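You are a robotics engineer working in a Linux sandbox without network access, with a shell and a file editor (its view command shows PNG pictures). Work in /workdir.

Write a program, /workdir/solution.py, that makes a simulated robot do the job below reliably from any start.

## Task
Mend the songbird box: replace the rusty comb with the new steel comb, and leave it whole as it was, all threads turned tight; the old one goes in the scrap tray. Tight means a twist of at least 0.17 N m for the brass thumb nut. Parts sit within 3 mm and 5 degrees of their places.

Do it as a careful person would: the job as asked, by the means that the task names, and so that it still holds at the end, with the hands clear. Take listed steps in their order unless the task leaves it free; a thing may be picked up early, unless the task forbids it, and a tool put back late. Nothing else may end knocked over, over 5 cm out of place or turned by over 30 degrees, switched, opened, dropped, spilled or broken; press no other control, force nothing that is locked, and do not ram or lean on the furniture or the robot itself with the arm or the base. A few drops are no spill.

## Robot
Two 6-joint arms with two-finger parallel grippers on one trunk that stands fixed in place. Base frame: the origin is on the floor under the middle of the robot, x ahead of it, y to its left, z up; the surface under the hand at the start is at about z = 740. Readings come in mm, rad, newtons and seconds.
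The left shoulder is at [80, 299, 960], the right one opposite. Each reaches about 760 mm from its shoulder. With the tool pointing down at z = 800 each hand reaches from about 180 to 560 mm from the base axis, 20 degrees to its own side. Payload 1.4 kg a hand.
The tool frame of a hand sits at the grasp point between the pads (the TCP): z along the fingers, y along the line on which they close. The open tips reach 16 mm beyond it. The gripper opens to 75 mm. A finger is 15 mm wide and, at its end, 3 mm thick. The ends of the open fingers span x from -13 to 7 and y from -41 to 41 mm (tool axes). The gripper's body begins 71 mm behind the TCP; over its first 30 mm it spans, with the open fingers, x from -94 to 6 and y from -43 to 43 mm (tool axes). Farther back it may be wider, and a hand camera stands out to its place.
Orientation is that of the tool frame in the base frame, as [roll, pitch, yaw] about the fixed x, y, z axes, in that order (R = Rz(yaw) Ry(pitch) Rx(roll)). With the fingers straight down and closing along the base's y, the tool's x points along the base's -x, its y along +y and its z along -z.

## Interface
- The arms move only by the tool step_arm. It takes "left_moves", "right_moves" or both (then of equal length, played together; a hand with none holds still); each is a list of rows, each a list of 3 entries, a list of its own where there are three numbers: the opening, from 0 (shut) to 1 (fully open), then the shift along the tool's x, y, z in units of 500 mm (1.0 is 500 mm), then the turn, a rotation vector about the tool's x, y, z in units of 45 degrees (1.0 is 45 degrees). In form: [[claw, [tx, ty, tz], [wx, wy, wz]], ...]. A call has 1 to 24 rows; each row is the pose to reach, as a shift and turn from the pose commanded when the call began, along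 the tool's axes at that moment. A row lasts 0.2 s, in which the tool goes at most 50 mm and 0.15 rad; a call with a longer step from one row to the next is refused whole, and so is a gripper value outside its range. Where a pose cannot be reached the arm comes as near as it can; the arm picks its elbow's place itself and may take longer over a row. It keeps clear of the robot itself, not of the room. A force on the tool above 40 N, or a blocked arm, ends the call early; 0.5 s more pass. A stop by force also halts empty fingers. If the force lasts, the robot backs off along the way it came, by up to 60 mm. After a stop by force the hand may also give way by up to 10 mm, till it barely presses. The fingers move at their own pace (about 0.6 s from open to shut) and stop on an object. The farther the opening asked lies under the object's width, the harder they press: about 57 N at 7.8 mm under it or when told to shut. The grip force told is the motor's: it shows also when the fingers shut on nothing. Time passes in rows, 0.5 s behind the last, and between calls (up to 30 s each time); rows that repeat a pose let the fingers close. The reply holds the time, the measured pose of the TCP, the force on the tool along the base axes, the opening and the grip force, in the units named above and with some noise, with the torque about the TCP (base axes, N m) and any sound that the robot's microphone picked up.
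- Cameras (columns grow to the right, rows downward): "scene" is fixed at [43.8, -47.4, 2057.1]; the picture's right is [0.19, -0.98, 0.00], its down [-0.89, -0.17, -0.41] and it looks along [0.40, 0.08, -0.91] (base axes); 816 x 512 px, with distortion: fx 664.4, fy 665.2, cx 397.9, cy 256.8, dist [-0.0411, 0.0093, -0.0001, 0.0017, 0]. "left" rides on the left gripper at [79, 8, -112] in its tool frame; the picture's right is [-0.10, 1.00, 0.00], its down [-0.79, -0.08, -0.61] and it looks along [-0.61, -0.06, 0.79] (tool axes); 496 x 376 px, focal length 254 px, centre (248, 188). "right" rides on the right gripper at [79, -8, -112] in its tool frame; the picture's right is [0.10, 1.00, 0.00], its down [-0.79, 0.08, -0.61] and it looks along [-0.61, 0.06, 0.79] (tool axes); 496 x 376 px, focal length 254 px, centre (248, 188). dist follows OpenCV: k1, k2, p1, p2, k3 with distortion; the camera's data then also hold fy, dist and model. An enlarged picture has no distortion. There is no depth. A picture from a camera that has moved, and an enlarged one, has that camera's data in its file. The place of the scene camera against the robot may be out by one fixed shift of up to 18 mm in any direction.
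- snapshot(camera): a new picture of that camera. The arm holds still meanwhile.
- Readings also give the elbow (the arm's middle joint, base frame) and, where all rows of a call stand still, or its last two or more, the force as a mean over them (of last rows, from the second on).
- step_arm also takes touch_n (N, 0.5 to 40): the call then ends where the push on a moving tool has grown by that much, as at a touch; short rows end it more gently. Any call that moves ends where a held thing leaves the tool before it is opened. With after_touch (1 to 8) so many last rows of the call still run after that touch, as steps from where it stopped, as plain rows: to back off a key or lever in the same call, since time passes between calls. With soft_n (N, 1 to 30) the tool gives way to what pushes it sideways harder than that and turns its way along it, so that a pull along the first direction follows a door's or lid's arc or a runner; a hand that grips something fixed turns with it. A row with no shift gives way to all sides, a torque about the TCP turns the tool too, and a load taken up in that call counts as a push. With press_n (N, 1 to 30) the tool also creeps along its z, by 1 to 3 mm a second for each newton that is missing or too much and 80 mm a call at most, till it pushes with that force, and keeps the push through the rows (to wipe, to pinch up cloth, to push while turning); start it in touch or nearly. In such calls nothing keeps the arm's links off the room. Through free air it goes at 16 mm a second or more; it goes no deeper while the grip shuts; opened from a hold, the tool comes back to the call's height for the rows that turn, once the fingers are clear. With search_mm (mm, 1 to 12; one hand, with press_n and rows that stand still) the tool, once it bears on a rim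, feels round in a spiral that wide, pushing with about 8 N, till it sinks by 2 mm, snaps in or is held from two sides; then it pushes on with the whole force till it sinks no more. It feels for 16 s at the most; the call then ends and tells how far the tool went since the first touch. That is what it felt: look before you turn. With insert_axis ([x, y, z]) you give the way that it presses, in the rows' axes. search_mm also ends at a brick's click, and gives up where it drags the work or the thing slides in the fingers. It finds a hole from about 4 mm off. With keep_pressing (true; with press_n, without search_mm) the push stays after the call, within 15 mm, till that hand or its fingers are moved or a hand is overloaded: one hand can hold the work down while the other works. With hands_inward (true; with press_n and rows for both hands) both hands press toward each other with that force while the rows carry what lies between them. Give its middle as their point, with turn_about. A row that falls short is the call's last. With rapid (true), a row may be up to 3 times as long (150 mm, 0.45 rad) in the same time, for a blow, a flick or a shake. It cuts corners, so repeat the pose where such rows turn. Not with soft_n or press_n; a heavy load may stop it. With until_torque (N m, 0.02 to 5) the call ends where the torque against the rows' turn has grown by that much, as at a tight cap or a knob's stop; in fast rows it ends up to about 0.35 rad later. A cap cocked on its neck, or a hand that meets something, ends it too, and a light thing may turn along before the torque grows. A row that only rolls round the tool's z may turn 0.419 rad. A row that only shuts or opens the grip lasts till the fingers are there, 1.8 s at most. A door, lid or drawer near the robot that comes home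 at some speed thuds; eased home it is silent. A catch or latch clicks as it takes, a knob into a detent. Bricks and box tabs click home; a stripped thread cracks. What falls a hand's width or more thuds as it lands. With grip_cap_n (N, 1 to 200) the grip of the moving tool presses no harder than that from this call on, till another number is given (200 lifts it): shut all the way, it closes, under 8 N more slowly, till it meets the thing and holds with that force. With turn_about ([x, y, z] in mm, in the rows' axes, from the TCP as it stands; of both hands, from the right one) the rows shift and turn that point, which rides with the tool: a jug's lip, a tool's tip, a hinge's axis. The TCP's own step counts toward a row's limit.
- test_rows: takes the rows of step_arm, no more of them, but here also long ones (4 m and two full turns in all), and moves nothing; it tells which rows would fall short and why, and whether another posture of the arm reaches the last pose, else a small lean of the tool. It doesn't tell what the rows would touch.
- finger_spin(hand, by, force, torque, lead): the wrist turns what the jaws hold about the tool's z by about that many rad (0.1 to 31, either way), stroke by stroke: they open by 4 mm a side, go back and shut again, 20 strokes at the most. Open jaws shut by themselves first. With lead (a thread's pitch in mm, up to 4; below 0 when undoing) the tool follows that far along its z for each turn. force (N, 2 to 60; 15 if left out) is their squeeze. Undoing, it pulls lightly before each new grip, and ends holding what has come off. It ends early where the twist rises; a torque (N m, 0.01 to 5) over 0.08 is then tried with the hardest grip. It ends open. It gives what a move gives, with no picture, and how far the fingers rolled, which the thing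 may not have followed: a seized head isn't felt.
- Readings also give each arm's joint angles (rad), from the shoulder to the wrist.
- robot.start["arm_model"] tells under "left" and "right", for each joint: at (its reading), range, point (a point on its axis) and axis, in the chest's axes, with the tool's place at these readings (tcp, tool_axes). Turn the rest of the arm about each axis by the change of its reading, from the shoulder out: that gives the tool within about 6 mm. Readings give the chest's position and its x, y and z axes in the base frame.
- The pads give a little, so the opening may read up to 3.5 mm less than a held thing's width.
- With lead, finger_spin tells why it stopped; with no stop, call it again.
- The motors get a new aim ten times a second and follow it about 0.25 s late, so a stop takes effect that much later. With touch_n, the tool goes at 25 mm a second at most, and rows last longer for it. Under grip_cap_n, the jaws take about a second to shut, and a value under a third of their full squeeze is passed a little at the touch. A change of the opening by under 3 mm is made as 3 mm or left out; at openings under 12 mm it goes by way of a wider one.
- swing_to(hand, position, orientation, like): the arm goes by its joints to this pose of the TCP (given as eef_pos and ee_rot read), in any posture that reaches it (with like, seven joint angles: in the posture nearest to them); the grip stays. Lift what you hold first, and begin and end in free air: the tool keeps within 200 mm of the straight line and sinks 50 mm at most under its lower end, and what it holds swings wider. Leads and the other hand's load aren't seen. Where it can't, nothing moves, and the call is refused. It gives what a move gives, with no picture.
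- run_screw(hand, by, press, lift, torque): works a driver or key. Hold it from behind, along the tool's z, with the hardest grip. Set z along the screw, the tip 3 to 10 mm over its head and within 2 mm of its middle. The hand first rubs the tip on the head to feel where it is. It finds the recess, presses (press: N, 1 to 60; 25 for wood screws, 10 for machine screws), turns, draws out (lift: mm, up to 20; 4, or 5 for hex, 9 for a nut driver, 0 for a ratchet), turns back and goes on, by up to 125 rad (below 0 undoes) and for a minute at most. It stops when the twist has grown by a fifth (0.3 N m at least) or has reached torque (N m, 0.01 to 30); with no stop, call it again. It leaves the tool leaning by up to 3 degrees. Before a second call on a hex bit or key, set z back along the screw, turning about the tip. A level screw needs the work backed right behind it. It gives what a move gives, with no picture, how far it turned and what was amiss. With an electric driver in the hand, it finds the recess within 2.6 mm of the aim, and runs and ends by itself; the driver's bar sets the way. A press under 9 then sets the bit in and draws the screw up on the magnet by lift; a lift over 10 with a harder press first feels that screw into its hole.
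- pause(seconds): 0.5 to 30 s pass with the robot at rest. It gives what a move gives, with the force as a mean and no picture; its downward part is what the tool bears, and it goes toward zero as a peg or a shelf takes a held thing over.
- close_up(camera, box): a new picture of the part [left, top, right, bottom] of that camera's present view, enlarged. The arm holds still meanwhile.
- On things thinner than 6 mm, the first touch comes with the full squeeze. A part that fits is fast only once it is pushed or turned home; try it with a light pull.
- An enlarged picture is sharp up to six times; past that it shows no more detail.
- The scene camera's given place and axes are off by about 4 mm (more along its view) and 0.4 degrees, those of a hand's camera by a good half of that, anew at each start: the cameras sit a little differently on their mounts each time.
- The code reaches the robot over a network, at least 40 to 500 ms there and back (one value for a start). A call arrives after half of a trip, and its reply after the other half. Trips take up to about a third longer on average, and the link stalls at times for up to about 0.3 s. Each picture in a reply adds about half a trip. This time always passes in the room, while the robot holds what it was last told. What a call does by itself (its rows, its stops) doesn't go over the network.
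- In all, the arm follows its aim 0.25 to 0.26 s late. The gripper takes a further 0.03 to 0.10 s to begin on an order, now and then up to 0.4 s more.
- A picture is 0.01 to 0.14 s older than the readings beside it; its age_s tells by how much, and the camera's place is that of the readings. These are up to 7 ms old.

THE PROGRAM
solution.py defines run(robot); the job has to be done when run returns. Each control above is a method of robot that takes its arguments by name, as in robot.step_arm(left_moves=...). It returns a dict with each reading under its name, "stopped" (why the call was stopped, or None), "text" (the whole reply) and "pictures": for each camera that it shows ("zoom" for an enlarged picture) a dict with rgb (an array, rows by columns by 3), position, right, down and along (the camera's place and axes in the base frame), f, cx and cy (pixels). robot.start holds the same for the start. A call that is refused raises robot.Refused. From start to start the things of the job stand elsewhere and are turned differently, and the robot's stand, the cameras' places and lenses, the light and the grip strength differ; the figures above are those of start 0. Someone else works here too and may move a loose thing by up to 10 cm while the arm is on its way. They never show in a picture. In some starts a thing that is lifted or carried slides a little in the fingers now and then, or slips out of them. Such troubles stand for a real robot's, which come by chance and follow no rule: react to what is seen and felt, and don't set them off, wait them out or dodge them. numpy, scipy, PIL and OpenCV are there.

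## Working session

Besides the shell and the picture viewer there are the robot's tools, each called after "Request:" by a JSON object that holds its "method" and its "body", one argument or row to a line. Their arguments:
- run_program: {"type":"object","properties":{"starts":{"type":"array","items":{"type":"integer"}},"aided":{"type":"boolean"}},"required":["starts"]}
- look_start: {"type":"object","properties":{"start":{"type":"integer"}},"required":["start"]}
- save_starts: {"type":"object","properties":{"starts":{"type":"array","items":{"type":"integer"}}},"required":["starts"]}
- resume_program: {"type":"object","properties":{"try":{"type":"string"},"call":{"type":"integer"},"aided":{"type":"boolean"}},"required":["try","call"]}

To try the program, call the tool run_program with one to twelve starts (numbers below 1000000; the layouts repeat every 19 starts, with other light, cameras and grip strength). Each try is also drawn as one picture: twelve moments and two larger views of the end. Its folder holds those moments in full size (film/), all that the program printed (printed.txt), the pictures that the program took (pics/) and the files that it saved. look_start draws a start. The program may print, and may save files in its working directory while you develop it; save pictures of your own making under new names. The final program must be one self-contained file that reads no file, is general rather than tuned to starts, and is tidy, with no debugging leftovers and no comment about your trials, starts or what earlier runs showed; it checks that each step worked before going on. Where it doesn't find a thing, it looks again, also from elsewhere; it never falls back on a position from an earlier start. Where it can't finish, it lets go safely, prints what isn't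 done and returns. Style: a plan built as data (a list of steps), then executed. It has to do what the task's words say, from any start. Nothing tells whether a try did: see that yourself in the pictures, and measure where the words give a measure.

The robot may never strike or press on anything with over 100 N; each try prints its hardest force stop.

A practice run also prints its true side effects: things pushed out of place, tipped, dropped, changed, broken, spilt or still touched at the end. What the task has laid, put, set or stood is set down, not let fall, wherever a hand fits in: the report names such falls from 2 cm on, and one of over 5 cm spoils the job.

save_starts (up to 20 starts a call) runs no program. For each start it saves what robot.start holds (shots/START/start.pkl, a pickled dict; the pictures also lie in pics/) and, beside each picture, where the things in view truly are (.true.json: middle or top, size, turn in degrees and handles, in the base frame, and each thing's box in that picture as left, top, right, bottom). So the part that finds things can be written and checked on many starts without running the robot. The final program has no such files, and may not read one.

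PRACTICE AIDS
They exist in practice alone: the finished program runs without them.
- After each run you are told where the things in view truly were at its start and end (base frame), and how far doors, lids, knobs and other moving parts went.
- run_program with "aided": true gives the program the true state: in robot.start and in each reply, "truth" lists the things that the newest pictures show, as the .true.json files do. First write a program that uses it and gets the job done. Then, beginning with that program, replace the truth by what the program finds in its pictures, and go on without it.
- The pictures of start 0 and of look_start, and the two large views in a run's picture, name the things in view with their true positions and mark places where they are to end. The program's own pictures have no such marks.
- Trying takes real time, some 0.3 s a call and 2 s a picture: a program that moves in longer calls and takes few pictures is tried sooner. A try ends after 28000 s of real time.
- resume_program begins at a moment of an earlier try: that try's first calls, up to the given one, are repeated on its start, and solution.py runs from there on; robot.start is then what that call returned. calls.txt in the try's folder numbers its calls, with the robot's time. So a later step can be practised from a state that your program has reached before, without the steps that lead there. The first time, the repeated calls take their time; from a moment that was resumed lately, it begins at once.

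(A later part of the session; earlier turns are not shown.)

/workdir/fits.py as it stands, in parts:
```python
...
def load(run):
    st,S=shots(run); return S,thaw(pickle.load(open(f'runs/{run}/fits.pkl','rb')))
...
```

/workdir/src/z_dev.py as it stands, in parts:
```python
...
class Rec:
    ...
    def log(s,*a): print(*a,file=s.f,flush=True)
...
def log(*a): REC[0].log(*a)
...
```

Request:
{"method": "run_program", "body": {
  "starts": [114,115,116,117,118,119,120,121,122,123,124,125]
}}

```text
start 114: the program ran to its end; ended at 392 s after 274 calls; force stops 0; side effects: none; picture: runs/025_start114/film.png
truly, at the start (base frame, mm): songbird box middle [530.0, 190.0, 800.0], turned -90.0 degrees; steel comb middle [621.0, 390.0, 752.0], turned -130.0 degrees; walnut cover middle [530.0, 190.0, 808.0], turned -90.0 degrees; clear dome middle [530.0, 190.0, 882.0], turned -90.0 degrees; yellow bird middle [530.0, 194.0, 871.0], turned -90.0 degrees; scrap tray top [592.0, -16.0, 744.0], turned -95.0 degrees; scrap tray middle [592.0, -16.0, 751.0], turned -95.0 degrees
truly, at the end (base frame, mm): 
take the near nut off: the arm was stopped: stopped in row 9 (left hand): the held thing left the tool; the commanded pose is now the measured one
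take the near nut off: the arm was stopped: stopped in row 9 (left hand): the held thing left the tool; the commanded pose is now the measured one
take the near nut off: the arm was stopped: stopped in row 9 (left hand): the held thing left the tool; the commanded pose is now the measured one
take the near nut off: the arm was stopped: stopped in row 8 (left hand): the held thing left the tool; the commanded pose is now the measured one
take the near nut off: the near nut is not on its stud
take the near nut off: the near nut is not where it was
NOT DONE take the near nut off

start 115: the program ran to its end; ended at 636 s after 390 calls; force stops 0; side effects: wm worn is still touched; picture: runs/025_start115/film.png
truly, at the start (base frame, mm): songbird box middle [530.0, 140.0, 800.0], turned -90.0 degrees; steel comb middle [655.0, 306.0, 746.0], turned 74.0 degrees; walnut cover middle [530.0, 140.0, 808.0], turned -90.0 degrees; clear dome middle [530.0, 140.0, 882.0], turned -90.0 degrees; yellow bird middle [530.0, 144.0, 871.0], turned -90.0 degrees; scrap tray top [610.0, -45.0, 744.0], turned -93.0 degrees; spares board middle [573.0, 370.0, 746.0], turned -110.0 degrees; scrap tray middle [610.0, -45.0, 751.0], turned -93.0 degrees
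truly, at the end (base frame, mm): songbird box middle [530.0, 140.0, 800.0], turned -90.0 degrees; steel comb middle [655.0, 306.0, 746.0], turned 74.0 degrees; clamp bar middle [319.0, 398.0, 982.0], turned -89.0 degrees; walnut cover middle [378.0, 358.0, 782.0], turned -78.0 degrees; clear dome middle [360.0, 92.0, 788.0], turned -126.0 degrees; brass thumb nut middle [484.0, -22.0, 747.0], turned -166.0 degrees; brass thumb nut middle [410.0, -55.0, 747.0], turned 104.0 degrees; yellow bird middle [381.0, 210.0, 760.0], turned -16.0 degrees; rusty comb middle [316.0, 386.0, 971.0], turned -89.0 degrees; scrap tray top [610.0, -45.0, 744.0], turned -93.0 degrees; spares board middle [573.0, 370.0, 746.0], turned -110.0 degrees
take the bar off: something is in the way of the bar
take the bar off: something is in the way of the bar
take the bar off: something is in the way of the bar
take the bar off: something is in the way of the bar
take the bar off: something is in the way of the bar
take the bar off: something is in the way of the bar
NOT DONE take the bar off

start 116: the program ran to its end; ended at 1350 s after 724 calls; force stops 0; side effects: none; picture: runs/025_start116/film.png
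truly, at the start (base frame, mm): songbird box middle [530.0, 140.0, 800.0], turned -90.0 degrees; steel comb middle [617.0, 384.0, 754.0], turned -50.0 degrees; walnut cover middle [530.0, 140.0, 808.0], turned -90.0 degrees; clear dome middle [530.0, 140.0, 882.0], turned -90.0 degrees; yellow bird middle [530.0, 144.0, 871.0], turned -90.0 degrees; scrap tray top [602.0, -69.0, 744.0], turned -101.0 degrees; scrap tray middle [602.0, -69.0, 751.0], turned -101.0 degrees; spares board middle [584.0, 354.0, 746.0], turned -128.0 degrees
truly, at the end (base frame, mm): songbird box middle [529.0, 141.0, 800.0], turned -90.0 degrees; walnut cover middle [528.0, 141.0, 808.0], turned -90.0 degrees; clear dome middle [529.0, 141.0, 882.0], turned -90.0 degrees; yellow bird middle [529.0, 145.0, 871.0], turned -88.0 degrees; rusty comb middle [595.0, -68.0, 750.0], turned -109.0 degrees; scrap tray top [602.0, -69.0, 744.0], turned -101.0 degrees; spares board middle [584.0, 354.0, 746.0], turned -128.0 degrees
put the steel comb on: the steel comb lies out of reach
done

start 117: the program ran to its end; ended at 577 s after 575 calls; force stops 0; side effects: none; picture: runs/025_start117/film.png
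truly, at the start (base frame, mm): songbird box middle [530.0, 140.0, 800.0], turned -90.0 degrees; steel comb middle [631.0, 363.0, 752.0], turned 15.0 degrees; walnut cover middle [530.0, 140.0, 808.0], turned -90.0 degrees; clear dome middle [530.0, 140.0, 882.0], turned -90.0 degrees; yellow bird middle [530.0, 144.0, 871.0], turned -90.0 degrees; scrap tray top [604.0, -71.0, 744.0], turned -71.0 degrees; spares board middle [571.0, 327.0, 746.0], turned -109.0 degrees; scrap tray middle [604.0, -71.0, 751.0], turned -71.0 degrees
truly, at the end (base frame, mm): songbird box middle [529.0, 141.0, 800.0], turned -90.0 degrees; steel comb middle [631.0, 363.0, 752.0], turned 15.0 degrees; clamp bar middle [529.0, 197.0, 798.0], turned -90.0 degrees; walnut cover middle [452.0, 359.0, 785.0], turned -82.0 degrees; clear dome middle [360.0, 90.0, 788.0], turned -124.0 degrees; brass thumb nut middle [437.0, -60.0, 747.0], turned -91.0 degrees; brass thumb nut middle [556.0, 197.0, 810.0], turned -90.0 degrees; yellow bird middle [388.0, 209.0, 760.0], turned -14.0 degrees; rusty comb middle [529.0, 185.0, 787.0], turned -90.0 degrees; scrap tray top [604.0, -71.0, 744.0], turned -71.0 degrees; spares board middle [572.0, 327.0, 746.0], turned -109.0 degrees
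take the far nut off: the far nut is not on its stud
take the far nut off: the far nut is nowhere to be seen
take the far nut off: the far nut is nowhere to be seen
take the far nut off: the far nut is nowhere to be seen
take the far nut off: the far nut is nowhere to be seen
take the far nut off: the far nut is nowhere to be seen
NOT DONE take the far nut off

start 118: the program ran to its end; ended at 1222 s after 618 calls; force stops 0; side effects: none; picture: runs/025_start118/film.png
truly, at the start (base frame, mm): songbird box middle [480.0, 190.0, 800.0], turned -90.0 degrees; steel comb middle [519.0, 401.0, 752.0], turned 47.0 degrees; walnut cover middle [480.0, 190.0, 808.0], turned -90.0 degrees; clear dome middle [480.0, 190.0, 882.0], turned -90.0 degrees; yellow bird middle [480.0, 194.0, 871.0], turned -90.0 degrees; scrap tray top [565.0, -21.0, 744.0], turned -86.0 degrees; scrap tray middle [565.0, -21.0, 751.0], turned -86.0 degrees; spares board middle [553.0, 435.0, 746.0], turned -61.0 degrees
truly, at the end (base frame, mm): songbird box middle [480.0, 190.0, 800.0], turned -90.0 degrees; walnut cover middle [479.0, 190.0, 808.0], turned -89.0 degrees; clear dome middle [480.0, 191.0, 882.0], turned -89.0 degrees; yellow bird middle [480.0, 194.0, 871.0], turned -87.0 degrees; rusty comb middle [559.0, -21.0, 750.0], turned -107.0 degrees; scrap tray top [565.0, -21.0, 744.0], turned -86.0 degrees; spares board middle [553.0, 435.0, 746.0], turned -61.0 degrees
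done

start 119: the program ran to its end; ended at 588 s after 339 calls; force stops 1, the hardest at 40 N; side effects: none; picture: runs/025_start119/film.png
truly, at the start (base frame, mm): songbird box middle [480.0, 190.0, 800.0], turned -90.0 degrees; steel comb middle [610.0, 407.0, 752.0], turned -10.0 degrees; walnut cover middle [480.0, 190.0, 808.0], turned -90.0 degrees; clear dome middle [480.0, 190.0, 882.0], turned -90.0 degrees; yellow bird middle [480.0, 194.0, 871.0], turned -90.0 degrees; scrap tray top [551.0, -12.0, 744.0], turned -86.0 degrees; scrap tray middle [551.0, -12.0, 751.0], turned -86.0 degrees; spares board middle [572.0, 435.0, 746.0], turned -102.0 degrees
truly, at the end (base frame, mm): songbird box middle [479.0, 190.0, 800.0], turned -90.0 degrees; steel comb middle [574.0, 366.0, 751.0], turned -32.0 degrees; clamp bar middle [348.0, -27.0, 744.0], turned -140.0 degrees; walnut cover middle [469.0, 540.0, 785.0], turned -60.0 degrees; clear dome middle [375.0, 361.0, 788.0], turned -79.0 degrees; brass thumb nut middle [349.0, 183.0, 747.0], turned -94.0 degrees; brass thumb nut middle [417.0, 4.0, 747.0], turned -86.0 degrees; yellow bird middle [349.0, 94.0, 760.0], turned -66.0 degrees; rusty comb middle [549.0, -11.0, 750.0], turned -108.0 degrees; scrap tray top [551.0, -12.0, 744.0], turned -86.0 degrees; spares board middle [572.0, 435.0, 746.0], turned -102.0 degrees
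take the far nut off: the arm was stopped: stopped in row 8 (left hand): the held thing left the tool; the commanded pose is now the measured one
take the bar off: the arm was stopped: a move was cut short
put the steel comb on: the steel comb slipped out of the fingers
put the steel comb on: row 8 steps farther than a row can; nothing moved
put the steel comb on: row 8 steps farther than a row can; nothing moved
put the steel comb on: row 8 steps farther than a row can; nothing moved
put the steel comb on: row 9 steps farther than a row can; nothing moved
put the steel comb on: row 8 steps farther than a row can; nothing moved
NOT DONE put the steel comb on

start 120: the program ran to its end; ended at 1349 s after 868 calls; force stops 0; side effects: none; picture: runs/025_start120/film.png
truly, at the start (base frame, mm): songbird box middle [530.0, 140.0, 800.0], turned -90.0 degrees; steel comb middle [581.0, 341.0, 752.0], turned 143.0 degrees; walnut cover middle [530.0, 140.0, 808.0], turned -90.0 degrees; clear dome middle [530.0, 140.0, 882.0], turned -90.0 degrees; yellow bird middle [530.0, 144.0, 871.0], turned -90.0 degrees; scrap tray top [623.0, -35.0, 744.0], turned -90.0 degrees; scrap tray middle [623.0, -35.0, 751.0], turned -90.0 degrees; spares board middle [617.0, 374.0, 746.0], turned -98.0 degrees
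truly, at the end (base frame, mm): songbird box middle [528.0, 142.0, 800.0], turned -89.0 degrees; steel comb middle [527.0, 186.0, 787.0], turned -89.0 degrees; clamp bar middle [528.0, 197.0, 798.0], turned -89.0 degrees; walnut cover middle [404.0, 387.0, 782.0], turned -75.0 degrees; clear dome middle [356.0, 90.0, 788.0], turned -127.0 degrees; brass thumb nut middle [459.0, -32.0, 752.0], turned 109.0 degrees; brass thumb nut middle [555.0, 198.0, 810.0], turned 19.0 degrees; yellow bird middle [406.0, 238.0, 760.0], turned -9.0 degrees; rusty comb middle [623.0, -39.0, 750.0], turned -107.0 degrees; scrap tray top [623.0, -35.0, 744.0], turned -90.0 degrees; spares board middle [617.0, 374.0, 746.0], turned -98.0 degrees
take the near nut off: the arm was stopped: stopped in row 8 (left hand): the held thing left the tool; the commanded pose is now the measured one
turn the near nut on tight: the near nut is not where it was
turn the near nut on tight: the near nut is nowhere to be seen
turn the near nut on tight: the near nut is nowhere to be seen
turn the near nut on tight: the near nut is nowhere to be seen
turn the near nut on tight: the near nut is nowhere to be seen
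turn the near nut on tight: the near nut is nowhere to be seen
NOT DONE turn the near nut on tight

start 121: the program ran to its end; ended at 1004 s after 597 calls; force stops 0; side effects: none; picture: runs/025_start121/film.png
truly, at the start (base frame, mm): songbird box middle [530.0, 140.0, 800.0], turned -90.0 degrees; steel comb middle [611.0, 379.0, 752.0], turned -68.0 degrees; walnut cover middle [530.0, 140.0, 808.0], turned -90.0 degrees; clear dome middle [530.0, 140.0, 882.0], turned -90.0 degrees; yellow bird middle [530.0, 144.0, 871.0], turned -90.0 degrees; scrap tray top [586.0, -66.0, 744.0], turned -97.0 degrees; scrap tray middle [586.0, -66.0, 751.0], turned -97.0 degrees
truly, at the end (base frame, mm): songbird box middle [530.0, 140.0, 800.0], turned -90.0 degrees; walnut cover middle [529.0, 140.0, 808.0], turned -90.0 degrees; clear dome middle [530.0, 140.0, 882.0], turned -89.0 degrees; yellow bird middle [530.0, 144.0, 871.0], turned -89.0 degrees; rusty comb middle [588.0, -70.0, 750.0], turned -110.0 degrees; scrap tray top [586.0, -66.0, 744.0], turned -97.0 degrees; spares board middle [664.0, 389.0, 746.0], turned -114.0 degrees
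done

start 122: the program ran to its end; ended at 1351 s after 698 calls; force stops 0; side effects: none; picture: runs/025_start122/film.png
truly, at the start (base frame, mm): songbird box middle [530.0, 140.0, 800.0], turned -90.0 degrees; steel comb middle [635.0, 339.0, 750.0], turned -130.0 degrees; walnut cover middle [530.0, 140.0, 808.0], turned -90.0 degrees; clear dome middle [530.0, 140.0, 882.0], turned -90.0 degrees; yellow bird middle [530.0, 144.0, 871.0], turned -90.0 degrees; scrap tray top [605.0, -65.0, 744.0], turned -96.0 degrees; scrap tray middle [605.0, -65.0, 751.0], turned -96.0 degrees; spares board middle [601.0, 400.0, 746.0], turned -77.0 degrees
truly, at the end (base frame, mm): songbird box middle [530.0, 140.0, 800.0], turned -90.0 degrees; walnut cover middle [529.0, 141.0, 808.0], turned -90.0 degrees; clear dome middle [529.0, 140.0, 882.0], turned -90.0 degrees; yellow bird middle [530.0, 144.0, 871.0], turned -89.0 degrees; rusty comb middle [605.0, -68.0, 750.0], turned -109.0 degrees; scrap tray top [605.0, -65.0, 744.0], turned -96.0 degrees; spares board middle [601.0, 400.0, 746.0], turned -77.0 degrees
turn the near nut on tight: the near nut is not where it was
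put the dome on: the dome does not go on
done

start 123: the program ran to its end; ended at 1067 s after 613 calls; force stops 0; side effects: none; picture: runs/025_start123/film.png
truly, at the start (base frame, mm): songbird box middle [480.0, 240.0, 800.0], turned -90.0 degrees; steel comb middle [636.0, 504.0, 752.0], turned 59.0 degrees; walnut cover middle [480.0, 240.0, 808.0], turned -90.0 degrees; clear dome middle [480.0, 240.0, 882.0], turned -90.0 degrees; yellow bird middle [480.0, 244.0, 871.0], turned -90.0 degrees; scrap tray top [567.0, 57.0, 744.0], turned -102.0 degrees; spares board middle [587.0, 465.0, 746.0], turned -114.0 degrees; scrap tray middle [567.0, 57.0, 751.0], turned -102.0 degrees
truly, at the end (base frame, mm): songbird box middle [480.0, 241.0, 800.0], turned -90.0 degrees; walnut cover middle [479.0, 241.0, 808.0], turned -90.0 degrees; clear dome middle [480.0, 241.0, 882.0], turned -90.0 degrees; yellow bird middle [479.0, 244.0, 871.0], turned -88.0 degrees; rusty comb middle [570.0, 54.0, 750.0], turned -101.0 degrees; scrap tray top [567.0, 57.0, 744.0], turned -102.0 degrees; spares board middle [587.0, 465.0, 746.0], turned -114.0 degrees
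put the steel comb on: the steel comb lies out of reach
done

start 124: the program ran to its end; ended at 1363 s after 771 calls; force stops 0; side effects: none; picture: runs/025_start124/film.png
truly, at the start (base frame, mm): songbird box middle [530.0, 140.0, 800.0], turned -90.0 degrees; steel comb middle [597.0, 347.0, 756.0], turned 83.0 degrees; walnut cover middle [530.0, 140.0, 808.0], turned -90.0 degrees; clear dome middle [530.0, 140.0, 882.0], turned -90.0 degrees; yellow bird middle [530.0, 144.0, 871.0], turned -90.0 degrees; scrap tray top [601.0, -75.0, 744.0], turned -95.0 degrees; scrap tray middle [601.0, -75.0, 751.0], turned -95.0 degrees
truly, at the end (base frame, mm): songbird box middle [531.0, 140.0, 800.0], turned -90.0 degrees; walnut cover middle [530.0, 140.0, 808.0], turned -90.0 degrees; clear dome middle [530.0, 140.0, 882.0], turned -91.0 degrees; yellow bird middle [530.0, 144.0, 871.0], turned -88.0 degrees; rusty comb middle [593.0, -76.0, 750.0], turned -110.0 degrees; scrap tray top [601.0, -75.0, 744.0], turned -95.0 degrees; spares board middle [617.0, 362.0, 746.0], turned -95.0 degrees
put the dome on: the dome does not go on
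done

start 125: the program ran to its end; ended at 1134 s after 912 calls; force stops 0; side effects: none; picture: runs/025_start125/film.png
truly, at the start (base frame, mm): songbird box middle [530.0, 190.0, 800.0], turned -90.0 degrees; steel comb middle [642.0, 402.0, 758.0], turned 101.0 degrees; walnut cover middle [530.0, 190.0, 808.0], turned -90.0 degrees; clear dome middle [530.0, 190.0, 882.0], turned -90.0 degrees; yellow bird middle [530.0, 194.0, 871.0], turned -90.0 degrees; scrap tray top [593.0, -24.0, 744.0], turned -99.0 degrees; scrap tray middle [593.0, -24.0, 751.0], turned -99.0 degrees
truly, at the end (base frame, mm): songbird box middle [530.0, 191.0, 800.0], turned -90.0 degrees; walnut cover middle [530.0, 191.0, 808.0], turned -90.0 degrees; clear dome middle [530.0, 191.0, 882.0], turned -89.0 degrees; yellow bird middle [530.0, 195.0, 871.0], turned -88.0 degrees; rusty comb middle [592.0, -23.0, 750.0], turned -122.0 degrees; scrap tray top [593.0, -24.0, 744.0], turned -99.0 degrees; spares board middle [632.0, 410.0, 746.0], turned -93.0 degrees
turn the far nut on tight: the far nut is not where it was
done
```

```bash
cd /workdir
python summ.py 025 12 | grep -v "sight box\|sight dome" | cut -c1-210
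```

```text
025_start114 7r247 at call 247 real 622s cpu 32s:  pop@-2.4
  [7] #153 13r  t=256 p=[520.7, 247.1, 828.0] w=0.0 stopped in row 9 (left hand): the held thing left the tool; the commanded pose is now the measured one
  [7] !! TROUBLE take the near nut off the arm was stopped: stopped in row 9 (left hand): the held thing left the tool; the commanded pose is now the measured one
  [7r153] #176 13r  t=280 p=[521.8, 245.6, 829.7] w=0.0 stopped in row 9 (left hand): the held thing left the tool; the commanded pose is now the measured one
  [7r153] !! TROUBLE take the near nut off the arm was stopped: stopped in row 9 (left hand): the held thing left the tool; the commanded pose is now the measured one
  [7r176] #198 13r  t=304 p=[518.6, 246.8, 828.7] w=0.0 stopped in row 9 (left hand): the held thing left the tool; the commanded pose is now the measured one
  [7r176] !! TROUBLE take the near nut off the arm was stopped: stopped in row 9 (left hand): the held thing left the tool; the commanded pose is now the measured one
  [7r198] #219 13r  t=327 p=[516.8, 243.0, 828.6] w=0.0 stopped in row 8 (left hand): the held thing left the tool; the commanded pose is now the measured one
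  [7r198] !! TROUBLE take the near nut off the arm was stopped: stopped in row 8 (left hand): the held thing left the tool; the commanded pose is now the measured one
  [7r219] !! TROUBLE take the near nut off the near nut is not on its stud
  [7r247] sight near nut fit57 pic[117] share=0.39 n=316 d=[ 3.63 -1.96 -1.85 -0.09 -0.03  0.03]
  [7r247] sight near nut fit58 pic[119] share=0.25 n=357 d=[ 0.55 -0.58 -1.07  0.02  0.01 -0.03]
  [7r247] !! TROUBLE take the near nut off the near nut is not where it was
025_start115 9r373 at call 373 real 1054s cpu 34s: pop@-1.4
  [9] !! TROUBLE take the bar off something is in the way of the bar
  [9r350] inspect bar fit55 pic[192] share=0.84 n=148 d=[-3.47  0.5   4.41  0.01  1.03 -0.51]
  [9r350] !! TROUBLE take the bar off something is in the way of the bar
  [9r356] !! TROUBLE take the bar off something is in the way of the bar
  [9r361] !! TROUBLE take the bar off something is in the way of the bar
  [9r366] !! TROUBLE take the bar off something is in the way of the bar
  [9r373] !! TROUBLE take the bar off something is in the way of the bar
025_start116 19 at call 724 real 2226s cpu 107s: e pop@0.2 T0.22/0.26/0.35 T0.2/0.31/0.37 snap@12.5
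  [5] inspect bird fit16 pic[35] share=0.47 n=223 d=[-0.29  0.06  0.52  0.09 -0.1  -0.13]
  [11] !! TROUBLE put the steel comb on the steel comb lies out of reach
025_start117 8r496 at call 496 real 890s cpu 73s:  pop@-1.4
  [6] sight cover fit24 pic[46] share=0.37 n=623 d=[-0.67 -0.7   2.69 -0.02 -0.09 -1.05]
  [8] !! TROUBLE take the far nut off the far nut is not on its stud
  [8r194] !! TROUBLE take the far nut off the far nut is nowhere to be seen
  [8r271] !! TROUBLE take the far nut off the far nut is nowhere to be seen
  [8r346] !! TROUBLE take the far nut off the far nut is nowhere to be seen
  [8r421] !! TROUBLE take the far nut off the far nut is nowhere to be seen
  [8r496] !! TROUBLE take the far nut off the far nut is nowhere to be seen
025_start118 19 at call 618 real 2079s cpu 75s: en pop@-1.1 T0.19/0.24/0.19/0.14/0.27/0.38 T0.3/0.26/0.21/0.1/0.22/0.4 snap@9.1
025_start119 11r332 at call 332 real 949s cpu 36s: pop@-1.6
  [6] inspect cover fit23 pic[39] share=0.72 n=634 d=[ 0.43 -0.04 -2.99 -0.01 -0.29  0.1 ]
  [8] #218 13r  t=413 p=[526.5, 242.2, 831.5] w=0.0 stopped in row 8 (left hand): the held thing left the tool; the commanded pose is now the measured one
  [8] !! TROUBLE take the far nut off the arm was stopped: stopped in row 8 (left hand): the held thing left the tool; the commanded pose is now the measured one
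  [9] #266 5r  t=480 p=[474.7, 245.2, 813.5] w=15.1 stops so far: 1, the hardest at 40 N | stopped in row 2 (left hand): the force on the tool passed its limit at 40 N (the readings are from after
  [9] !! TROUBLE take the bar off the arm was stopped: a move was cut short
  [9r267] inspect bar fit58 pic[104] share=0.92 n=125 d=[ 3.42 -0.25 -2.    0.39 -2.16  0.45]
  [11] #319 24r  t=560 p=[567.3, 355.1, 848.5] w=0.0 stops so far: 1, the hardest at 40 N | stopped in row 9 (left hand): the held thing left the tool; the commanded pose is now the measured one
  [11] !! TROUBLE put the steel comb on the steel comb slipped out of the fingers
  [11r320] !! TROUBLE put the steel comb on row 8 steps farther than a row can; nothing moved
  [11r323] !! TROUBLE put the steel comb on row 8 steps farther than a row can; nothing moved
  [11r326] !! TROUBLE put the steel comb on row 8 steps farther than a row can; nothing moved
  [11r329] !! TROUBLE put the steel comb on row 9 steps farther than a row can; nothing moved
025_start120 14r785 at call 785 real 1943s cpu 107 pop@-1.5 T0.22/0.28/0.38
  [7] #158 13r  t=311 p=[523.2, 186.1, 834.0] w=0.0 stopped in row 8 (left hand): the held thing left the tool; the commanded pose is now the measured one
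  [7] !! TROUBLE take the near nut off the arm was stopped: stopped in row 8 (left hand): the held thing left the tool; the commanded pose is now the measured one
  [12] inspect bar fit89 pic[142, 143] share=0.80 n=188 d=[ 2.31 -0.23 -2.67  0.1  -1.14  0.21]
025_start121 19 at call 597 real 1800s cpu 70s: en pop@-1.3 T0.2/0.28/0.18/0.05/0.31/0.36 T0.08/0.16/0.22/0.29/0.37 snap@9.6
  [4] inspect dome fit10 pic[20] share=0.78 n=129 d=[-2.9   0.05  1.3   0.09  0.52 -0.  ]
  [12] inspect bar fit75 pic[124] share=0.88 n=133 d=[ 1.66 -0.35 -0.72 -0.5  -2.65 -0.23]
025_start122 19 at call 698 real 2289s cpu 80s: en pop@-2.4 T0.22/0.3/0.3/0.39 T0.23/0.29/0.34 snap@9.1
  [5] inspect bird fit16 pic[29] share=0.46 n=224 d=[-0.32  0.08  0.14 -0.18 -0.04 -0.33]
  [9] inspect bar fit53 pic[90] share=0.89 n=135 d=[ 2.71 -0.38 -2.77 -0.52 -2.78 -0.21]
  [12] inspect bar fit88 pic[129, 130] share=0.78 n=172 d=[ 1.98 -0.47 -3.22 -0.01  1.09  0.15]
  [14] #475 16r  t=914 p=[515.9, 62.6, 939.1] w=36.7 left hand out of reach, approached as far as the arm can: row 8 (row 8: joint 4 at its end (1 is at the shoulder); short by 10.0 mm and 0.0 rad)
025_start123 19 at call 613 real 1922s cpu 86s: en pop@-4.4 T0.2/0.27/0.3/0.38 T0.17/0.08/0.21/0.29/0.4 snap@13.5
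  [11] !! TROUBLE put the steel comb on the steel comb lies out of reach
025_start124 19 at call 771 real 2333s cpu 100s: e pop@-1.0 T0.22/0.31/0.4 T0.2/0.34 snap@11.2
  [9] inspect bar fit53 pic[143] share=0.86 n=128 d=[ 2.92 -0.75 -2.33 -0.65 -2.23  0.  ]
025_start125 19 at call 912 real 2054s cpu 72s: en pop@-1.4 T0.23/0.33/0.29/0.45 T0.23/0.19/0.09/0.29/0.35 snap@10.6
  [13] sight far nut fit88 pic[264] share=0.04 n=318 d=[-0.81  0.34  0.08  0.01  0.03  0.01]
  [13] !! TROUBLE turn the far nut on tight the far nut is not where it was
```

```bash
cd /workdir && awk '/== step 7 /,/7r176/' runs/025_start114/dbg.txt | grep -v grain | cut -c1-150 | sed -n '1,75p'
```

```text
== step 7 at call 101 real 245s cpu 14s: take the near nut off
#102 16r  t=158 p=[502.7, 247.5, 869.5] F=[-1.0, -0.7, 0.5] Tz=-0.02 w=36.1 
  sight box fit25 pic[41, 42] share=0.67 n=2253 d=[-0.13  0.12 -0.3   0.12 -0.21 -0.08]
#105 4r  t=160 p=[502.4, 247.7, 838.1] F=[2.3, -0.2, 0.7] Tz=-0.01 w=36.1 
  sight box fit26 pic[43, 44] share=0.65 n=2149 d=[ 0.04 -0.05  0.07  0.09  0.   -0.05]
#108 3r  t=162 p=[502.5, 247.5, 821.1] F=[-0.6, -0.1, 0.2] Tz=0.0 w=36.1 
  sight box fit27 pic[45, 46] share=0.64 n=2051 d=[-0.14 -0.19 -0.08  0.02  0.04 -0.02]
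#111 2r  t=164 p=[501.9, 247.6, 819.8] F=[0.3, 0.0, 0.7] Tz=0.0 w=36.1 
#112 6r  t=165 p=[496.2, 240.3, 820.9] F=[-7.6, 1.0, -0.2] Tz=0.0 w=36.1 
  sight box fit28 pic[47, 48] share=0.61 n=1583 d=[1.32 0.82 0.19 0.08 0.02 0.23]
    gauge near nut share 0.74 n 296 [-0.06 -0.04  0.17 -0.    0.01 -0.  ]
    nut height 0.17
#115 12r  t=169 p=[507.7, 242.5, 820.0] F=[-1.8, 0.2, -0.7] Tz=0.02 w=36.1 
  sight box fit29 pic[49, 50] share=0.63 n=1798 d=[-0.22 -0.05  0.14 -0.01 -0.12 -0.11]
    gauge near nut share 0.52 n 296 [ 0.09  0.07 -0.45 -0.01  0.   -0.  ]
    nut height -0.27
#118 13r  t=174 p=[497.6, 241.6, 820.7] F=[-1.3, -0.2, 0.6] Tz=-0.04 w=23.5 
#119 11r  t=177 p=[507.9, 241.5, 819.6] F=[0.7, -0.4, -0.1] Tz=0.02 w=34.4 
  sight box fit30 pic[51, 52] share=0.64 n=1798 d=[-0.4  -0.62  0.05 -0.06 -0.07 -0.1 ]
    gauge near nut share 0.49 n 296 [ 0.    0.1  -0.05 -0.02  0.   -0.  ]
    nut height 0.10
#122 13r  t=181 p=[497.6, 242.1, 820.3] F=[0.8, -0.7, 0.7] Tz=-0.04 w=23.8 
#123 11r  t=184 p=[507.4, 241.7, 820.5] F=[4.0, 0.3, -0.5] Tz=-0.01 w=34.7 
#124 13r  t=188 p=[498.1, 243.1, 821.3] F=[5.8, -0.8, 0.1] Tz=0.06 w=23.2 
#125 11r  t=191 p=[507.5, 241.6, 821.3] F=[-2.0, 0.7, 0.6] Tz=0.01 w=34.2 
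#126 13r  t=194 p=[497.7, 242.5, 821.9] F=[0.1, 0.1, 0.0] Tz=-0.03 w=23.0 
#127 11r  t=197 p=[508.0, 241.0, 821.9] F=[-3.0, 0.0, -0.6] Tz=-0.01 w=33.9 
  sight box fit31 pic[53, 54] share=0.63 n=1802 d=[-0.58 -0.37 -0.11  0.04  0.01 -0.04]
    gauge near nut share 0.56 n 295 [ 0.07  0.09 -0.01 -0.01  0.   -0.  ]
    nut height 1.36
#130 13r  t=202 p=[497.6, 242.7, 822.6] F=[0.2, -0.7, -0.1] Tz=-0.01 w=23.5 
#131 11r  t=205 p=[507.7, 242.0, 820.8] F=[1.3, -0.9, -0.2] Tz=0.04 w=34.7 
#132 13r  t=208 p=[497.0, 241.8, 821.2] F=[-4.5, 1.1, 0.4] Tz=-0.06 w=23.8 
#133 11r  t=211 p=[507.5, 241.7, 821.6] F=[-1.8, 1.2, 0.3] Tz=0.0 w=34.7 
#134 13r  t=214 p=[497.1, 241.7, 822.0] F=[-6.6, 1.1, 0.0] Tz=-0.09 w=23.0 
#135 11r  t=217 p=[508.3, 242.0, 821.9] F=[-2.4, 0.6, -0.3] Tz=-0.01 w=33.9 
  sight box fit32 pic[55, 56] share=0.63 n=1786 d=[-0.32 -0.44 -0.01  0.02 -0.01 -0.02]
    gauge near nut share 0.55 n 296 [ 0.01  0.12  0.01 -0.02 -0.   -0.  ]
    nut height 2.64
#138 13r  t=222 p=[496.8, 242.1, 822.1] F=[-7.9, 0.7, -0.6] Tz=-0.07 w=23.0 
#139 11r  t=225 p=[508.4, 241.5, 822.9] F=[2.3, -0.1, 0.3] Tz=-0.01 w=33.9 
#140 13r  t=228 p=[497.4, 242.1, 823.4] F=[-3.9, 0.4, -0.2] Tz=-0.02 w=23.5 
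#141 11r  t=231 p=[507.8, 242.1, 823.6] F=[-2.1, 0.8, -0.7] Tz=0.05 w=34.7 
#142 13r  t=234 p=[497.0, 241.8, 823.9] F=[-6.3, 1.3, -0.7] Tz=-0.11 w=23.8 
#143 11r  t=237 p=[507.9, 242.2, 823.7] F=[-1.6, 0.5, 0.2] Tz=0.02 w=34.7 
  sight box fit33 pic[57, 58] share=0.63 n=1776 d=[-0.37 -0.34  0.09  0.03 -0.01  0.01]
    gauge near nut share 0.48 n 296 [-0.09  0.09 -0.1  -0.01 -0.   -0.  ]
    nut height 3.81
#146 13r  t=242 p=[497.6, 240.9, 824.7] F=[3.0, 0.2, -0.1] Tz=-0.09 w=23.0 
#147 11r  t=244 p=[508.0, 241.6, 824.7] F=[-2.3, 0.0, -0.4] Tz=0.02 w=34.2 
#148 13r  t=248 p=[497.6, 240.7, 825.3] F=[4.8, -0.7, 0.4] Tz=-0.04 w=23.0 
#149 5r  t=250 p=[496.2, 241.4, 832.3] F=[-1.8, 0.4, -1.6] Tz=-0.02 w=23.0 
#150 11r  t=252 p=[507.4, 241.5, 823.2] F=[-0.7, 0.8, 0.4] Tz=-0.01 w=33.9 
  sight box fit34 pic[59, 60] share=0.63 n=1769 d=[ 0.26 -0.19  0.37 -0.04 -0.08 -0.02]
    gauge near nut share 0.51 n 298 [-0.04  0.11 -0.2  -0.01 -0.   -0.  ]
    nut height 4.46
#153 13r  t=256 p=[520.7, 247.1, 828.0] F=[0.0, -0.2, -0.6] Tz=-0.03 w=0.0 stopped in row 9 (left hand): the held thing left the tool; the commanded p
!! TROUBLE take the near nut off the arm was stopped: stopped in row 9 (left hand): the held thing left the tool; the commanded pose is now the measur
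== step 7r153 at call 153 real 460s cpu 20s: recover
#154 2r  t=257 p=[519.7, 247.2, 827.7] F=[-0.2, 0.2, -0.0] Tz=0.01 w=0.0 
#155 3r  t=258 p=[519.2, 247.4, 828.9] F=[-1.4, -0.0, 0.0] Tz=0.01 w=28.0 
#156 9r  t=261 p=[515.4, 248.3, 882.7] F=[-0.9, 0.2, -0.6] Tz=0.02 w=28.0 
#157 7r  t=263 p=[500.8, 249.7, 870.6] F=[0.7, 0.3, 0.4] Tz=0.06 w=36.1 
  sight box fit35 pic[61, 62] share=0.69 n=2346 d=[-1.42 -1.36  0.22  0.02 -0.14  0.09]
#160 4r  t=265 p=[498.3, 248.9, 842.4] F=[0.6, 0.9, 1.3] Tz=-0.03 w=36.1 
  sight box fit36 pic[63, 64] share=0.66 n=2268 d=[-0.22 -0.13 -0.03  0.04  0.02  0.04]
#163 3r  t=267 p=[498.3, 248.1, 826.4] F=[1.1, 0.1, 1.3] Tz=0.0 w=36.1 
  sight box fit37 pic[65, 66] share=0.64 n=2168 d=[-0.15  0.04 -0.2   0.02  0.07  0.03]
#166 2r  t=269 p=[499.5, 246.5, 824.8] F=[0.7, 0.6, 0.5] Tz=-0.01 w=36.1 
#167 2r  t=270 p=[499.4, 246.7, 822.6] F=[-0.8, -0.2, -0.7] Tz=-0.02 w=36.1 
#168 2r  t=271 p=[500.3, 246.4, 823.0] F=[5.4, -0.5, -0.3] Tz=0.05 w=36.1 
#169 6r  t=273 p=[494.5, 240.0, 825.1] F=[4.0, -1.1, 0.3] Tz=0.02 w=36.1 
  sight box fit38 pic[67, 68] share=0.60 n=1563 d=[-0.72  0.84  0.93  0.   -0.02  0.31]
    gauge near nut share 0.72 n 298 [-0.08 -0.02  0.53 -0.    0.   -0.  ]
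    nut height 4.99
```

```bash
cd /workdir && for s in 119 120; do grep -v grain runs/025_start$s/dbg.txt | grep -B9 -m1 "left the tool" | cut -c1-130; done; grep -v grain runs/025_start114/dbg.txt | grep -B3 "left the tool; the commanded pose is now the measured one$" | grep "^#" | cut -c1-110; python - <<'E'
import pickle,numpy as np
L=pickle.load(open('runs/025_start114/log.pkl','rb'))
print(L[0][2]['arm_model']['left']['range'])
for i in (111,112,115,118,119,148,149,150,153,154,176,198,219):
    r=L[i][2]; print(i,r['left_joint angles'],r['left_ee_rot'],r['left_eef_pos'])
print(L[153][2]['text'])
print(np.round([x[1]+x[2] for x in L[153][1]['left_moves']],3)*np.array([500,500,500,45,45,45]))
E
```

```text
#209 11r  t=394 p=[508.6, 244.9, 826.2] F=[-1.8, -0.2, -0.5] Tz=-0.01 w=34.3 
#210 13r  t=397 p=[505.9, 242.4, 826.6] F=[-2.7, 0.3, -1.1] Tz=-0.03 w=23.0 
#211 11r  t=400 p=[509.0, 245.1, 827.6] F=[-0.9, 1.3, -0.2] Tz=-0.02 w=34.1 
#212 13r  t=404 p=[505.9, 243.7, 827.2] F=[-2.7, 0.0, 0.1] Tz=-0.03 w=23.5 
#213 5r  t=406 p=[504.4, 243.4, 833.8] F=[-0.2, 0.5, -1.8] Tz=0.02 w=23.5 
#214 11r  t=409 p=[508.7, 244.6, 827.7] F=[0.8, 0.6, -0.2] Tz=0.02 w=34.6 
  sight box fit46 pic[82, 84] share=0.59 n=1784 d=[ 0.29  0.02  0.24  0.06 -0.27  0.06]
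    gauge far nut share 0.53 n 299 [ 0.07  0.08 -0.49 -0.01  0.01 -0.  ]
    nut height 4.01
#218 13r  t=413 p=[526.5, 242.2, 831.5] F=[0.3, 0.7, -0.6] Tz=-0.03 w=0.0 stopped in row 8 (left hand): the held thing left the to
    nut height 3.85
#151 13r  t=295 p=[504.2, 191.9, 827.2] F=[4.0, -0.8, -0.1] Tz=0.01 w=23.3 
#152 11r  t=298 p=[504.1, 193.9, 827.2] F=[-1.3, 0.9, 0.0] Tz=0.01 w=34.2 
#153 13r  t=302 p=[504.3, 192.0, 827.7] F=[0.3, 0.2, 1.1] Tz=-0.02 w=22.9 
#154 5r  t=303 p=[502.7, 192.1, 833.9] F=[2.3, -0.6, -1.5] Tz=-0.02 w=22.9 
#155 11r  t=307 p=[503.9, 193.1, 828.6] F=[0.9, -0.1, 0.3] Tz=-0.02 w=33.8 
  sight box fit34 pic[64, 65] share=0.56 n=1790 d=[-0.31 -0.86  0.19 -0.04  0.01 -0.15]
    gauge near nut share 0.47 n 298 [-0.09  0.12 -0.22 -0.02  0.   -0.  ]
    nut height 4.47
#158 13r  t=311 p=[523.2, 186.1, 834.0] F=[-0.6, 0.5, -0.9] Tz=-0.04 w=0.0 stopped in row 8 (left hand): the held thing left the t
#153 13r  t=256 p=[520.7, 247.1, 828.0] F=[0.0, -0.2, -0.6] Tz=-0.03 w=0.0 stopped in row 9 (left hand): the h
#176 13r  t=280 p=[521.8, 245.6, 829.7] F=[0.8, -0.2, -0.6] Tz=0.06 w=0.0 stopped in row 9 (left hand): the he
#198 13r  t=304 p=[518.6, 246.8, 828.7] F=[0.7, -0.8, -0.1] Tz=0.05 w=0.0 stopped in row 9 (left hand): the he
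#219 13r  t=327 p=[516.8, 243.0, 828.6] F=[0.3, -0.5, 0.3] Tz=0.01 w=0.0 stopped in row 8 (left hand): the hel
[[-2.58309, 3.01942], [-1.53589, 2.05949], [0.0, 0.0], [0.03491, 3.05433], [-1.53589, 1.53589], [0.03491, 3.10669], [-2.05949, 2.05949]]
111 [0.129, 0.768, 0.0, 1.393, 0.782, 1.599, 0.002] [3.114, 0.201, 3.014] [501.9, 247.6, 819.8]
112 [0.12, 0.813, 0.0, 1.3, 1.079, 1.791, 1.569] [3.089, 0.22, -1.703] [496.2, 240.3, 820.9]
115 [0.138, 0.82, 0.0, 1.29, 1.072, 1.344, -1.728] [-3.138, 0.23, 1.279] [507.7, 242.5, 820.0]
118 [0.119, 0.819, 0.0, 1.292, 1.08, 1.796, 1.564] [3.089, 0.223, -1.709] [497.6, 241.6, 820.7]
119 [0.141, 0.826, 0.0, 1.281, 1.077, 1.344, -1.723] [-3.135, 0.231, 1.283] [507.9, 241.5, 819.6]
148 [0.122, 0.806, 0.0, 1.293, 1.087, 1.794, 1.574] [3.096, 0.223, -1.7] [497.6, 240.7, 825.3]
149 [0.12, 0.808, 0.0, 1.262, 1.131, 1.796, 1.573] [3.08, 0.223, -1.703] [496.2, 241.4, 832.3]
150 [0.141, 0.813, 0.0, 1.29, 1.075, 1.344, -1.724] [-3.14, 0.23, 1.281] [507.4, 241.5, 823.2]
153 [0.122, 0.77, 0.0, 1.356, 0.77, 1.702, 0.424] [3.126, 0.279, -2.826] [520.7, 247.1, 828.0]
154 [0.122, 0.77, 0.0, 1.356, 0.773, 1.702, 0.424] [3.124, 0.276, -2.826] [519.7, 247.2, 827.7]
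176 [0.126, 0.764, 0.0, 1.36, 0.745, 1.597, 0.014] [3.119, 0.272, 3.03] [521.8, 245.6, 829.7]
198 [0.122, 0.764, 0.0, 1.361, 0.768, 1.681, 0.363] [3.13, 0.271, -2.888] [518.6, 246.8, 828.7]
219 [0.131, 0.766, 0.0, 1.358, 0.77, 1.653, 0.243] [3.122, 0.258, -3.021] [516.8, 243.0, 828.6]
t: 256.1
left_eef_pos: [520.7, 247.1, 828.0]
left_ee_rot: [3.126, 0.279, -2.826]
left_contact_force: [0.0, -0.2, -0.6]
left_ft_torque: [0.02, -0.06, -0.03]
left_gripper_width: 0.0
left_finger_force: 42.7
left_joint angles: [0.122, 0.77, 0.0, 1.356, 0.77, 1.702, 0.424]
left_elbow: [261.9, 275.0, 1150.0]
right_eef_pos: [280.6, -329.6, 999.7]
right_ee_rot: [3.141, 0.002, 3.142]
right_contact_force: [-0.4, -0.4, -0.4]
right_ft_torque: [0.01, -0.01, 0.0]
right_gripper_width: 75.0
right_finger_force: 0.1
right_joint angles: [-0.112, -0.021, 0.0, 1.768, 1.395, 1.571, -0.112]
right_elbow: [74.1, -301.8, 1223.9]
left joints allow a turn about the tool's z of: [2.618, -1.571]
chest position: [-0.2, 0.0, 959.9]
chest axes: [[1.0, 0.0, 0.0], [0.0, 1.0, 0.0], [0.0, 0.0, 1.0]]
stopped in row 9 (left hand): the held thing left the tool; the commanded pose is now the measured one
[[   0.       0.       0.       0.       0.       0.   ]
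 [   1.5     -0.      -0.5     -3.915    0.405  -16.785]
 [   3.      -1.      -1.      -7.785    0.81   -33.66 ]
 [   4.      -2.5     -1.     -11.61     1.26   -50.49 ]
 [   5.      -4.      -1.5    -15.48     1.665  -67.365]
 [   5.      -5.5     -1.5    -19.35     2.07   -84.195]
 [   4.5     -7.5     -1.5    -23.175    2.52  -101.07 ]
 [   4.      -9.      -1.5    -27.045    2.925 -117.945]
 [   2.5    -10.      -1.     -30.87     3.33  -134.775]
 [   1.     -11.      -1.     -34.74     3.78  -151.605]
 [  -0.5    -11.5     -0.5    -38.565    4.185 -168.435]
 [  -2.     -11.      -0.      37.89    -4.14   165.51 ]
 [  -2.     -11.      -0.      37.89    -4.14   165.51 ]]
```

```bash
cd /workdir && echo 117; awk '/== step 8 /,/8r194/' runs/025_start117/dbg.txt | grep -v grain | cut -c1-130 | tail -12; echo 115; awk '/== step 9 /,/9r350/' runs/025_start115/dbg.txt | grep -v grain | cut -c1-130; echo 119;  awk '/== step 9 /,/== step 10/' runs/025_start119/dbg.txt | grep -v grain | cut -c1-130 | head -24; awk '/== step 11 /,/11r326/' runs/025_start119/dbg.txt | grep -v grain | cut -c1-130 | tail -22
```

```text
117
#186 2r  t=307 p=[553.3, 201.4, 823.2] F=[0.0, 0.2, 0.3] Tz=0.02 w=37.2 
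#187 2r  t=308 p=[551.6, 201.9, 817.9] F=[2.2, -0.3, -0.1] Tz=-0.01 w=37.2 
#188 2r  t=309 p=[554.2, 202.2, 823.1] F=[9.6, -2.0, 0.6] Tz=0.0 w=37.2 
#189 5r  t=311 p=[549.9, 195.2, 826.0] F=[-3.5, 1.1, -0.1] Tz=-0.03 w=37.2 
  sight box fit41 pic[76, 77] share=0.52 n=1394 d=[-1.2   2.63  1.62  0.37 -0.1   0.01]
    gauge far nut share 0.50 n 300 [-0.15  0.14 -0.32 -0.01  0.    0.  ]
    nut height -0.32
#192 10r  t=314 p=[560.3, 200.1, 827.1] F=[1.1, 0.4, 0.2] Tz=0.02 w=37.2 
  sight box fit42 pic[78, 79] share=0.50 n=1700 d=[-3.79  2.36  1.15  0.07  0.36  0.06]
    gauge far nut share 0.29 n 251 [-0.28  0.    0.3  -0.   -0.01 -0.  ]
!! TROUBLE take the far nut off the far nut is not on its stud
== step 8r194 at call 194 real 567s cpu 37s: recover
115
== step 9 at call 321 real 895s cpu 30s: take the bar off
#322 16r  t=516 p=[528.2, 188.7, 862.8] F=[1.7, -0.6, 0.3] Tz=0.01 w=27.7 
  sight box fit50 pic[177, 179] share=0.64 n=2159 d=[ 0.21  1.55 -0.73 -0.06 -0.16 -0.01]
#327 4r  t=520 p=[529.3, 191.1, 832.6] F=[0.7, -0.5, 1.3] Tz=0.03 w=27.7 
  sight box fit51 pic[181, 183] share=0.66 n=2121 d=[ 0.36  0.74 -0.33 -0.02 -0.07  0.1 ]
#332 3r  t=524 p=[529.9, 192.0, 820.9] F=[0.3, -0.5, 0.3] Tz=0.04 w=27.7 
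  sight box fit52 pic[185, 187] share=0.65 n=1995 d=[ 0.15 -0.26 -0.15 -0.04 -0.01  0.03]
#337 2r  t=527 p=[528.7, 192.5, 817.5] F=[0.6, -0.4, 0.1] Tz=0.01 w=27.7 
#338 2r  t=529 p=[527.2, 192.2, 814.1] F=[0.9, -1.1, 0.3] Tz=0.02 w=27.7 
#339 2r  t=530 p=[527.0, 192.3, 814.1] F=[1.6, -0.2, 0.9] Tz=0.02 w=27.7 
#340 3r  t=532 p=[526.9, 192.6, 814.0] F=[-2.2, 0.2, -0.2] Tz=0.03 w=17.1 
#341 5r  t=534 p=[525.7, 192.1, 816.6] F=[-0.3, 0.2, -3.4] Tz=-0.03 w=17.1 
#342 4r  t=535 p=[526.0, 192.0, 822.4] F=[-0.6, -0.1, -3.7] Tz=0.0 w=17.1 
#343 3r  t=536 p=[526.2, 192.4, 835.3] F=[-3.1, 1.1, -4.4] Tz=0.0 w=17.1 
  inspect bar fit53 pic[189] share=0.80 n=150 d=[-0.47  0.24  0.35 -0.16 -1.02  0.05]
  tray_spot -> (600,-39,744,-18|0) hand -18 0.0s
  tray_spot -> (600,-39,744,-18|0) hand -18 0.0s
  parking -> (295,-30,740,-54|0) hand -55 0.2s
#346 20r  t=543 p=[294.8, -33.7, 782.5] F=[0.5, -0.6, -1.9] Tz=0.01 w=17.1 
  inspect bar fit54 pic[191] share=0.87 n=147 d=[ 0.07 -0.22  0.4  -0.26 -1.65  0.48]
#349 3r  t=545 p=[295.1, -34.2, 772.6] F=[-2.0, 3.7, 3.2] Tz=0.0 w=17.1 
#350 6r  t=547 p=[295.9, -34.0, 771.5] F=[-3.0, 3.5, 10.6] Tz=0.04 w=17.1 
  lower [] -> 13.23113390232777
!! TROUBLE take the bar off something is in the way of the bar
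== step 9r350 at call 350 real 955s cpu 32s: recover
119
== step 9 at call 252 real 805s cpu 31s: take the bar off
#253 17r  t=467 p=[474.7, 245.1, 860.1] F=[0.9, 0.8, 0.4] Tz=0.04 w=28.1 
  sight box fit55 pic[98, 99] share=0.60 n=2141 d=[-0.64  0.05 -1.04  0.12 -0.15  0.14]
#256 4r  t=470 p=[472.4, 245.3, 826.9] F=[0.0, 0.7, 0.6] Tz=0.04 w=28.1 
  sight box fit56 pic[100, 101] share=0.60 n=2131 d=[-0.17 -0.11 -0.19 -0.09  0.02  0.17]
#259 3r  t=472 p=[473.1, 246.1, 816.0] F=[-1.3, -0.3, 2.3] Tz=0.04 w=28.1 
  sight box fit57 pic[102, 103] share=0.61 n=2121 d=[ 0.2   0.83 -0.23 -0.06 -0.06  0.13]
#262 2r  t=475 p=[474.2, 244.7, 811.3] F=[0.7, 0.2, 0.6] Tz=0.01 w=28.1 
#263 2r  t=476 p=[474.6, 245.4, 810.8] F=[1.0, 0.4, -0.1] Tz=0.01 w=28.1 
#264 2r  t=477 p=[475.2, 245.7, 811.8] F=[1.1, -1.1, -0.5] Tz=0.03 w=28.1 
#265 3r  t=479 p=[475.4, 245.7, 811.6] F=[1.6, -0.6, 0.1] Tz=0.02 w=17.0 
#266 5r  t=480 p=[474.7, 245.2, 813.5] F=[-0.1, -1.0, -0.1] Tz=0.0 w=15.1 stops so far: 1, the hardest at 40 N | stopped in row 2 
#267 3r  t=481 p=[474.7, 245.2, 813.4] F=[0.2, 0.1, 0.1] Tz=-0.02 w=15.1 stops so far: 1, the hardest at 40 N
!! TROUBLE take the bar off the arm was stopped: a move was cut short
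== step 9r267 at call 267 real 827s cpu 32s: recover
#268 6r  t=483 p=[471.6, 245.2, 840.9] F=[1.2, -0.4, -1.9] Tz=-0.01 w=15.1 stops so far: 1, the hardest at 40 N
  tray_spot -> (550,-4,744,-18|0) hand -18 0.0s
  tray_spot -> (550,-4,744,-18|0) hand -18 0.0s
  parking -> (345,-30,740,-49|0) hand -49 0.1s
#269 19r  t=488 p=[343.7, -30.5, 782.8] F=[0.5, -0.3, -0.1] Tz=0.0 w=15.1 stops so far: 1, the hardest at 40 N
  inspect bar fit58 pic[104] share=0.92 n=125 d=[ 3.42 -0.25 -2.    0.39 -2.16  0.45]
#271 2r  t=490 p=[341.2, -27.6, 767.6] F=[-4.6, 4.3, 0.5] Tz=-0.06 w=15.1 stops so far: 1, the hardest at 40 N
#272 6r  t=492 p=[343.4, -29.9, 760.5] F=[-1.6, 1.6, 3.9] Tz=-0.03 w=15.1 stops so far: 1, the hardest at 40 N
  lower [] -> -0.946431845046277
#309 3r  t=546 p=[598.9, 406.8, 769.2] F=[-11.9, -1.6, 1.9] Tz=0.04 w=31.2 stops so far: 1, the hardest at 40 N
  sight steel comb fit70 pic[119] share=0.68 n=461 d=[ 0.28  0.09 -0.54  0.06 -0.01  0.01]
#311 2r  t=548 p=[601.2, 406.4, 771.1] F=[10.1, 1.1, -0.9] Tz=-0.01 w=31.2 stops so far: 1, the hardest at 40 N
#312 2r  t=549 p=[599.8, 408.1, 768.2] F=[4.3, -0.1, 1.1] Tz=-0.02 w=31.2 stops so far: 1, the hardest at 40 N
#313 2r  t=550 p=[598.6, 407.9, 769.5] F=[-2.7, -1.5, 1.2] Tz=0.03 w=31.2 stops so far: 1, the hardest at 40 N
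#314 3r  t=552 p=[599.7, 408.2, 768.9] F=[3.8, -0.2, 0.7] Tz=0.03 w=17.3 stops so far: 1, the hardest at 40 N
#315 6r  t=554 p=[596.5, 406.1, 771.3] F=[1.7, -0.0, -2.3] Tz=-0.01 w=17.3 stops so far: 1, the hardest at 40 N
#316 4r  t=555 p=[596.4, 406.3, 777.4] F=[-3.1, -0.6, -2.4] Tz=0.0 w=17.3 stops so far: 1, the hardest at 40 N
#317 2r  t=556 p=[596.7, 406.2, 785.8] F=[0.6, -0.3, -1.8] Tz=-0.01 w=17.3 stops so far: 1, the hardest at 40 N
  inspect steel comb fit71 pic[120] share=0.69 n=347 d=[ 0.56 -0.04  0.27  0.16 -0.02  0.11]
#319 24r  t=560 p=[567.3, 355.1, 848.5] F=[0.1, -0.3, -0.7] Tz=0.0 w=0.0 stops so far: 1, the hardest at 40 N | stopped in row 9 (
#320 3r  t=561 p=[567.3, 355.0, 848.6] F=[0.2, 0.3, -0.4] Tz=-0.02 w=0.0 stops so far: 1, the hardest at 40 N
!! TROUBLE put the steel comb on the steel comb slipped out of the fingers
== step 11r320 at call 320 real 939s cpu 36s: recover
#321 2r  t=563 p=[567.3, 355.0, 848.6] F=[0.7, 0.8, 0.6] Tz=0.01 w=0.0 stops so far: 1, the hardest at 40 N
#322 3r  t=564 p=[567.7, 354.9, 848.7] F=[-0.3, 0.0, -0.2] Tz=-0.02 w=28.1 stops so far: 1, the hardest at 40 N
!! TROUBLE put the steel comb on row 8 steps farther than a row can; nothing moved
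== step 11r323 at call 323 real 941s cpu 36s: recover
#324 2r  t=566 p=[567.7, 354.8, 848.7] F=[1.1, 0.7, -0.3] Tz=-0.03 w=28.1 stops so far: 1, the hardest at 40 N
#325 3r  t=567 p=[567.7, 354.1, 848.0] F=[-2.8, 0.0, -0.7] Tz=-0.04 w=38.9 stops so far: 1, the hardest at 40 N
!! TROUBLE put the steel comb on row 8 steps farther than a row can; nothing moved
== step 11r326 at call 326 real 944s cpu 36s: recover
```

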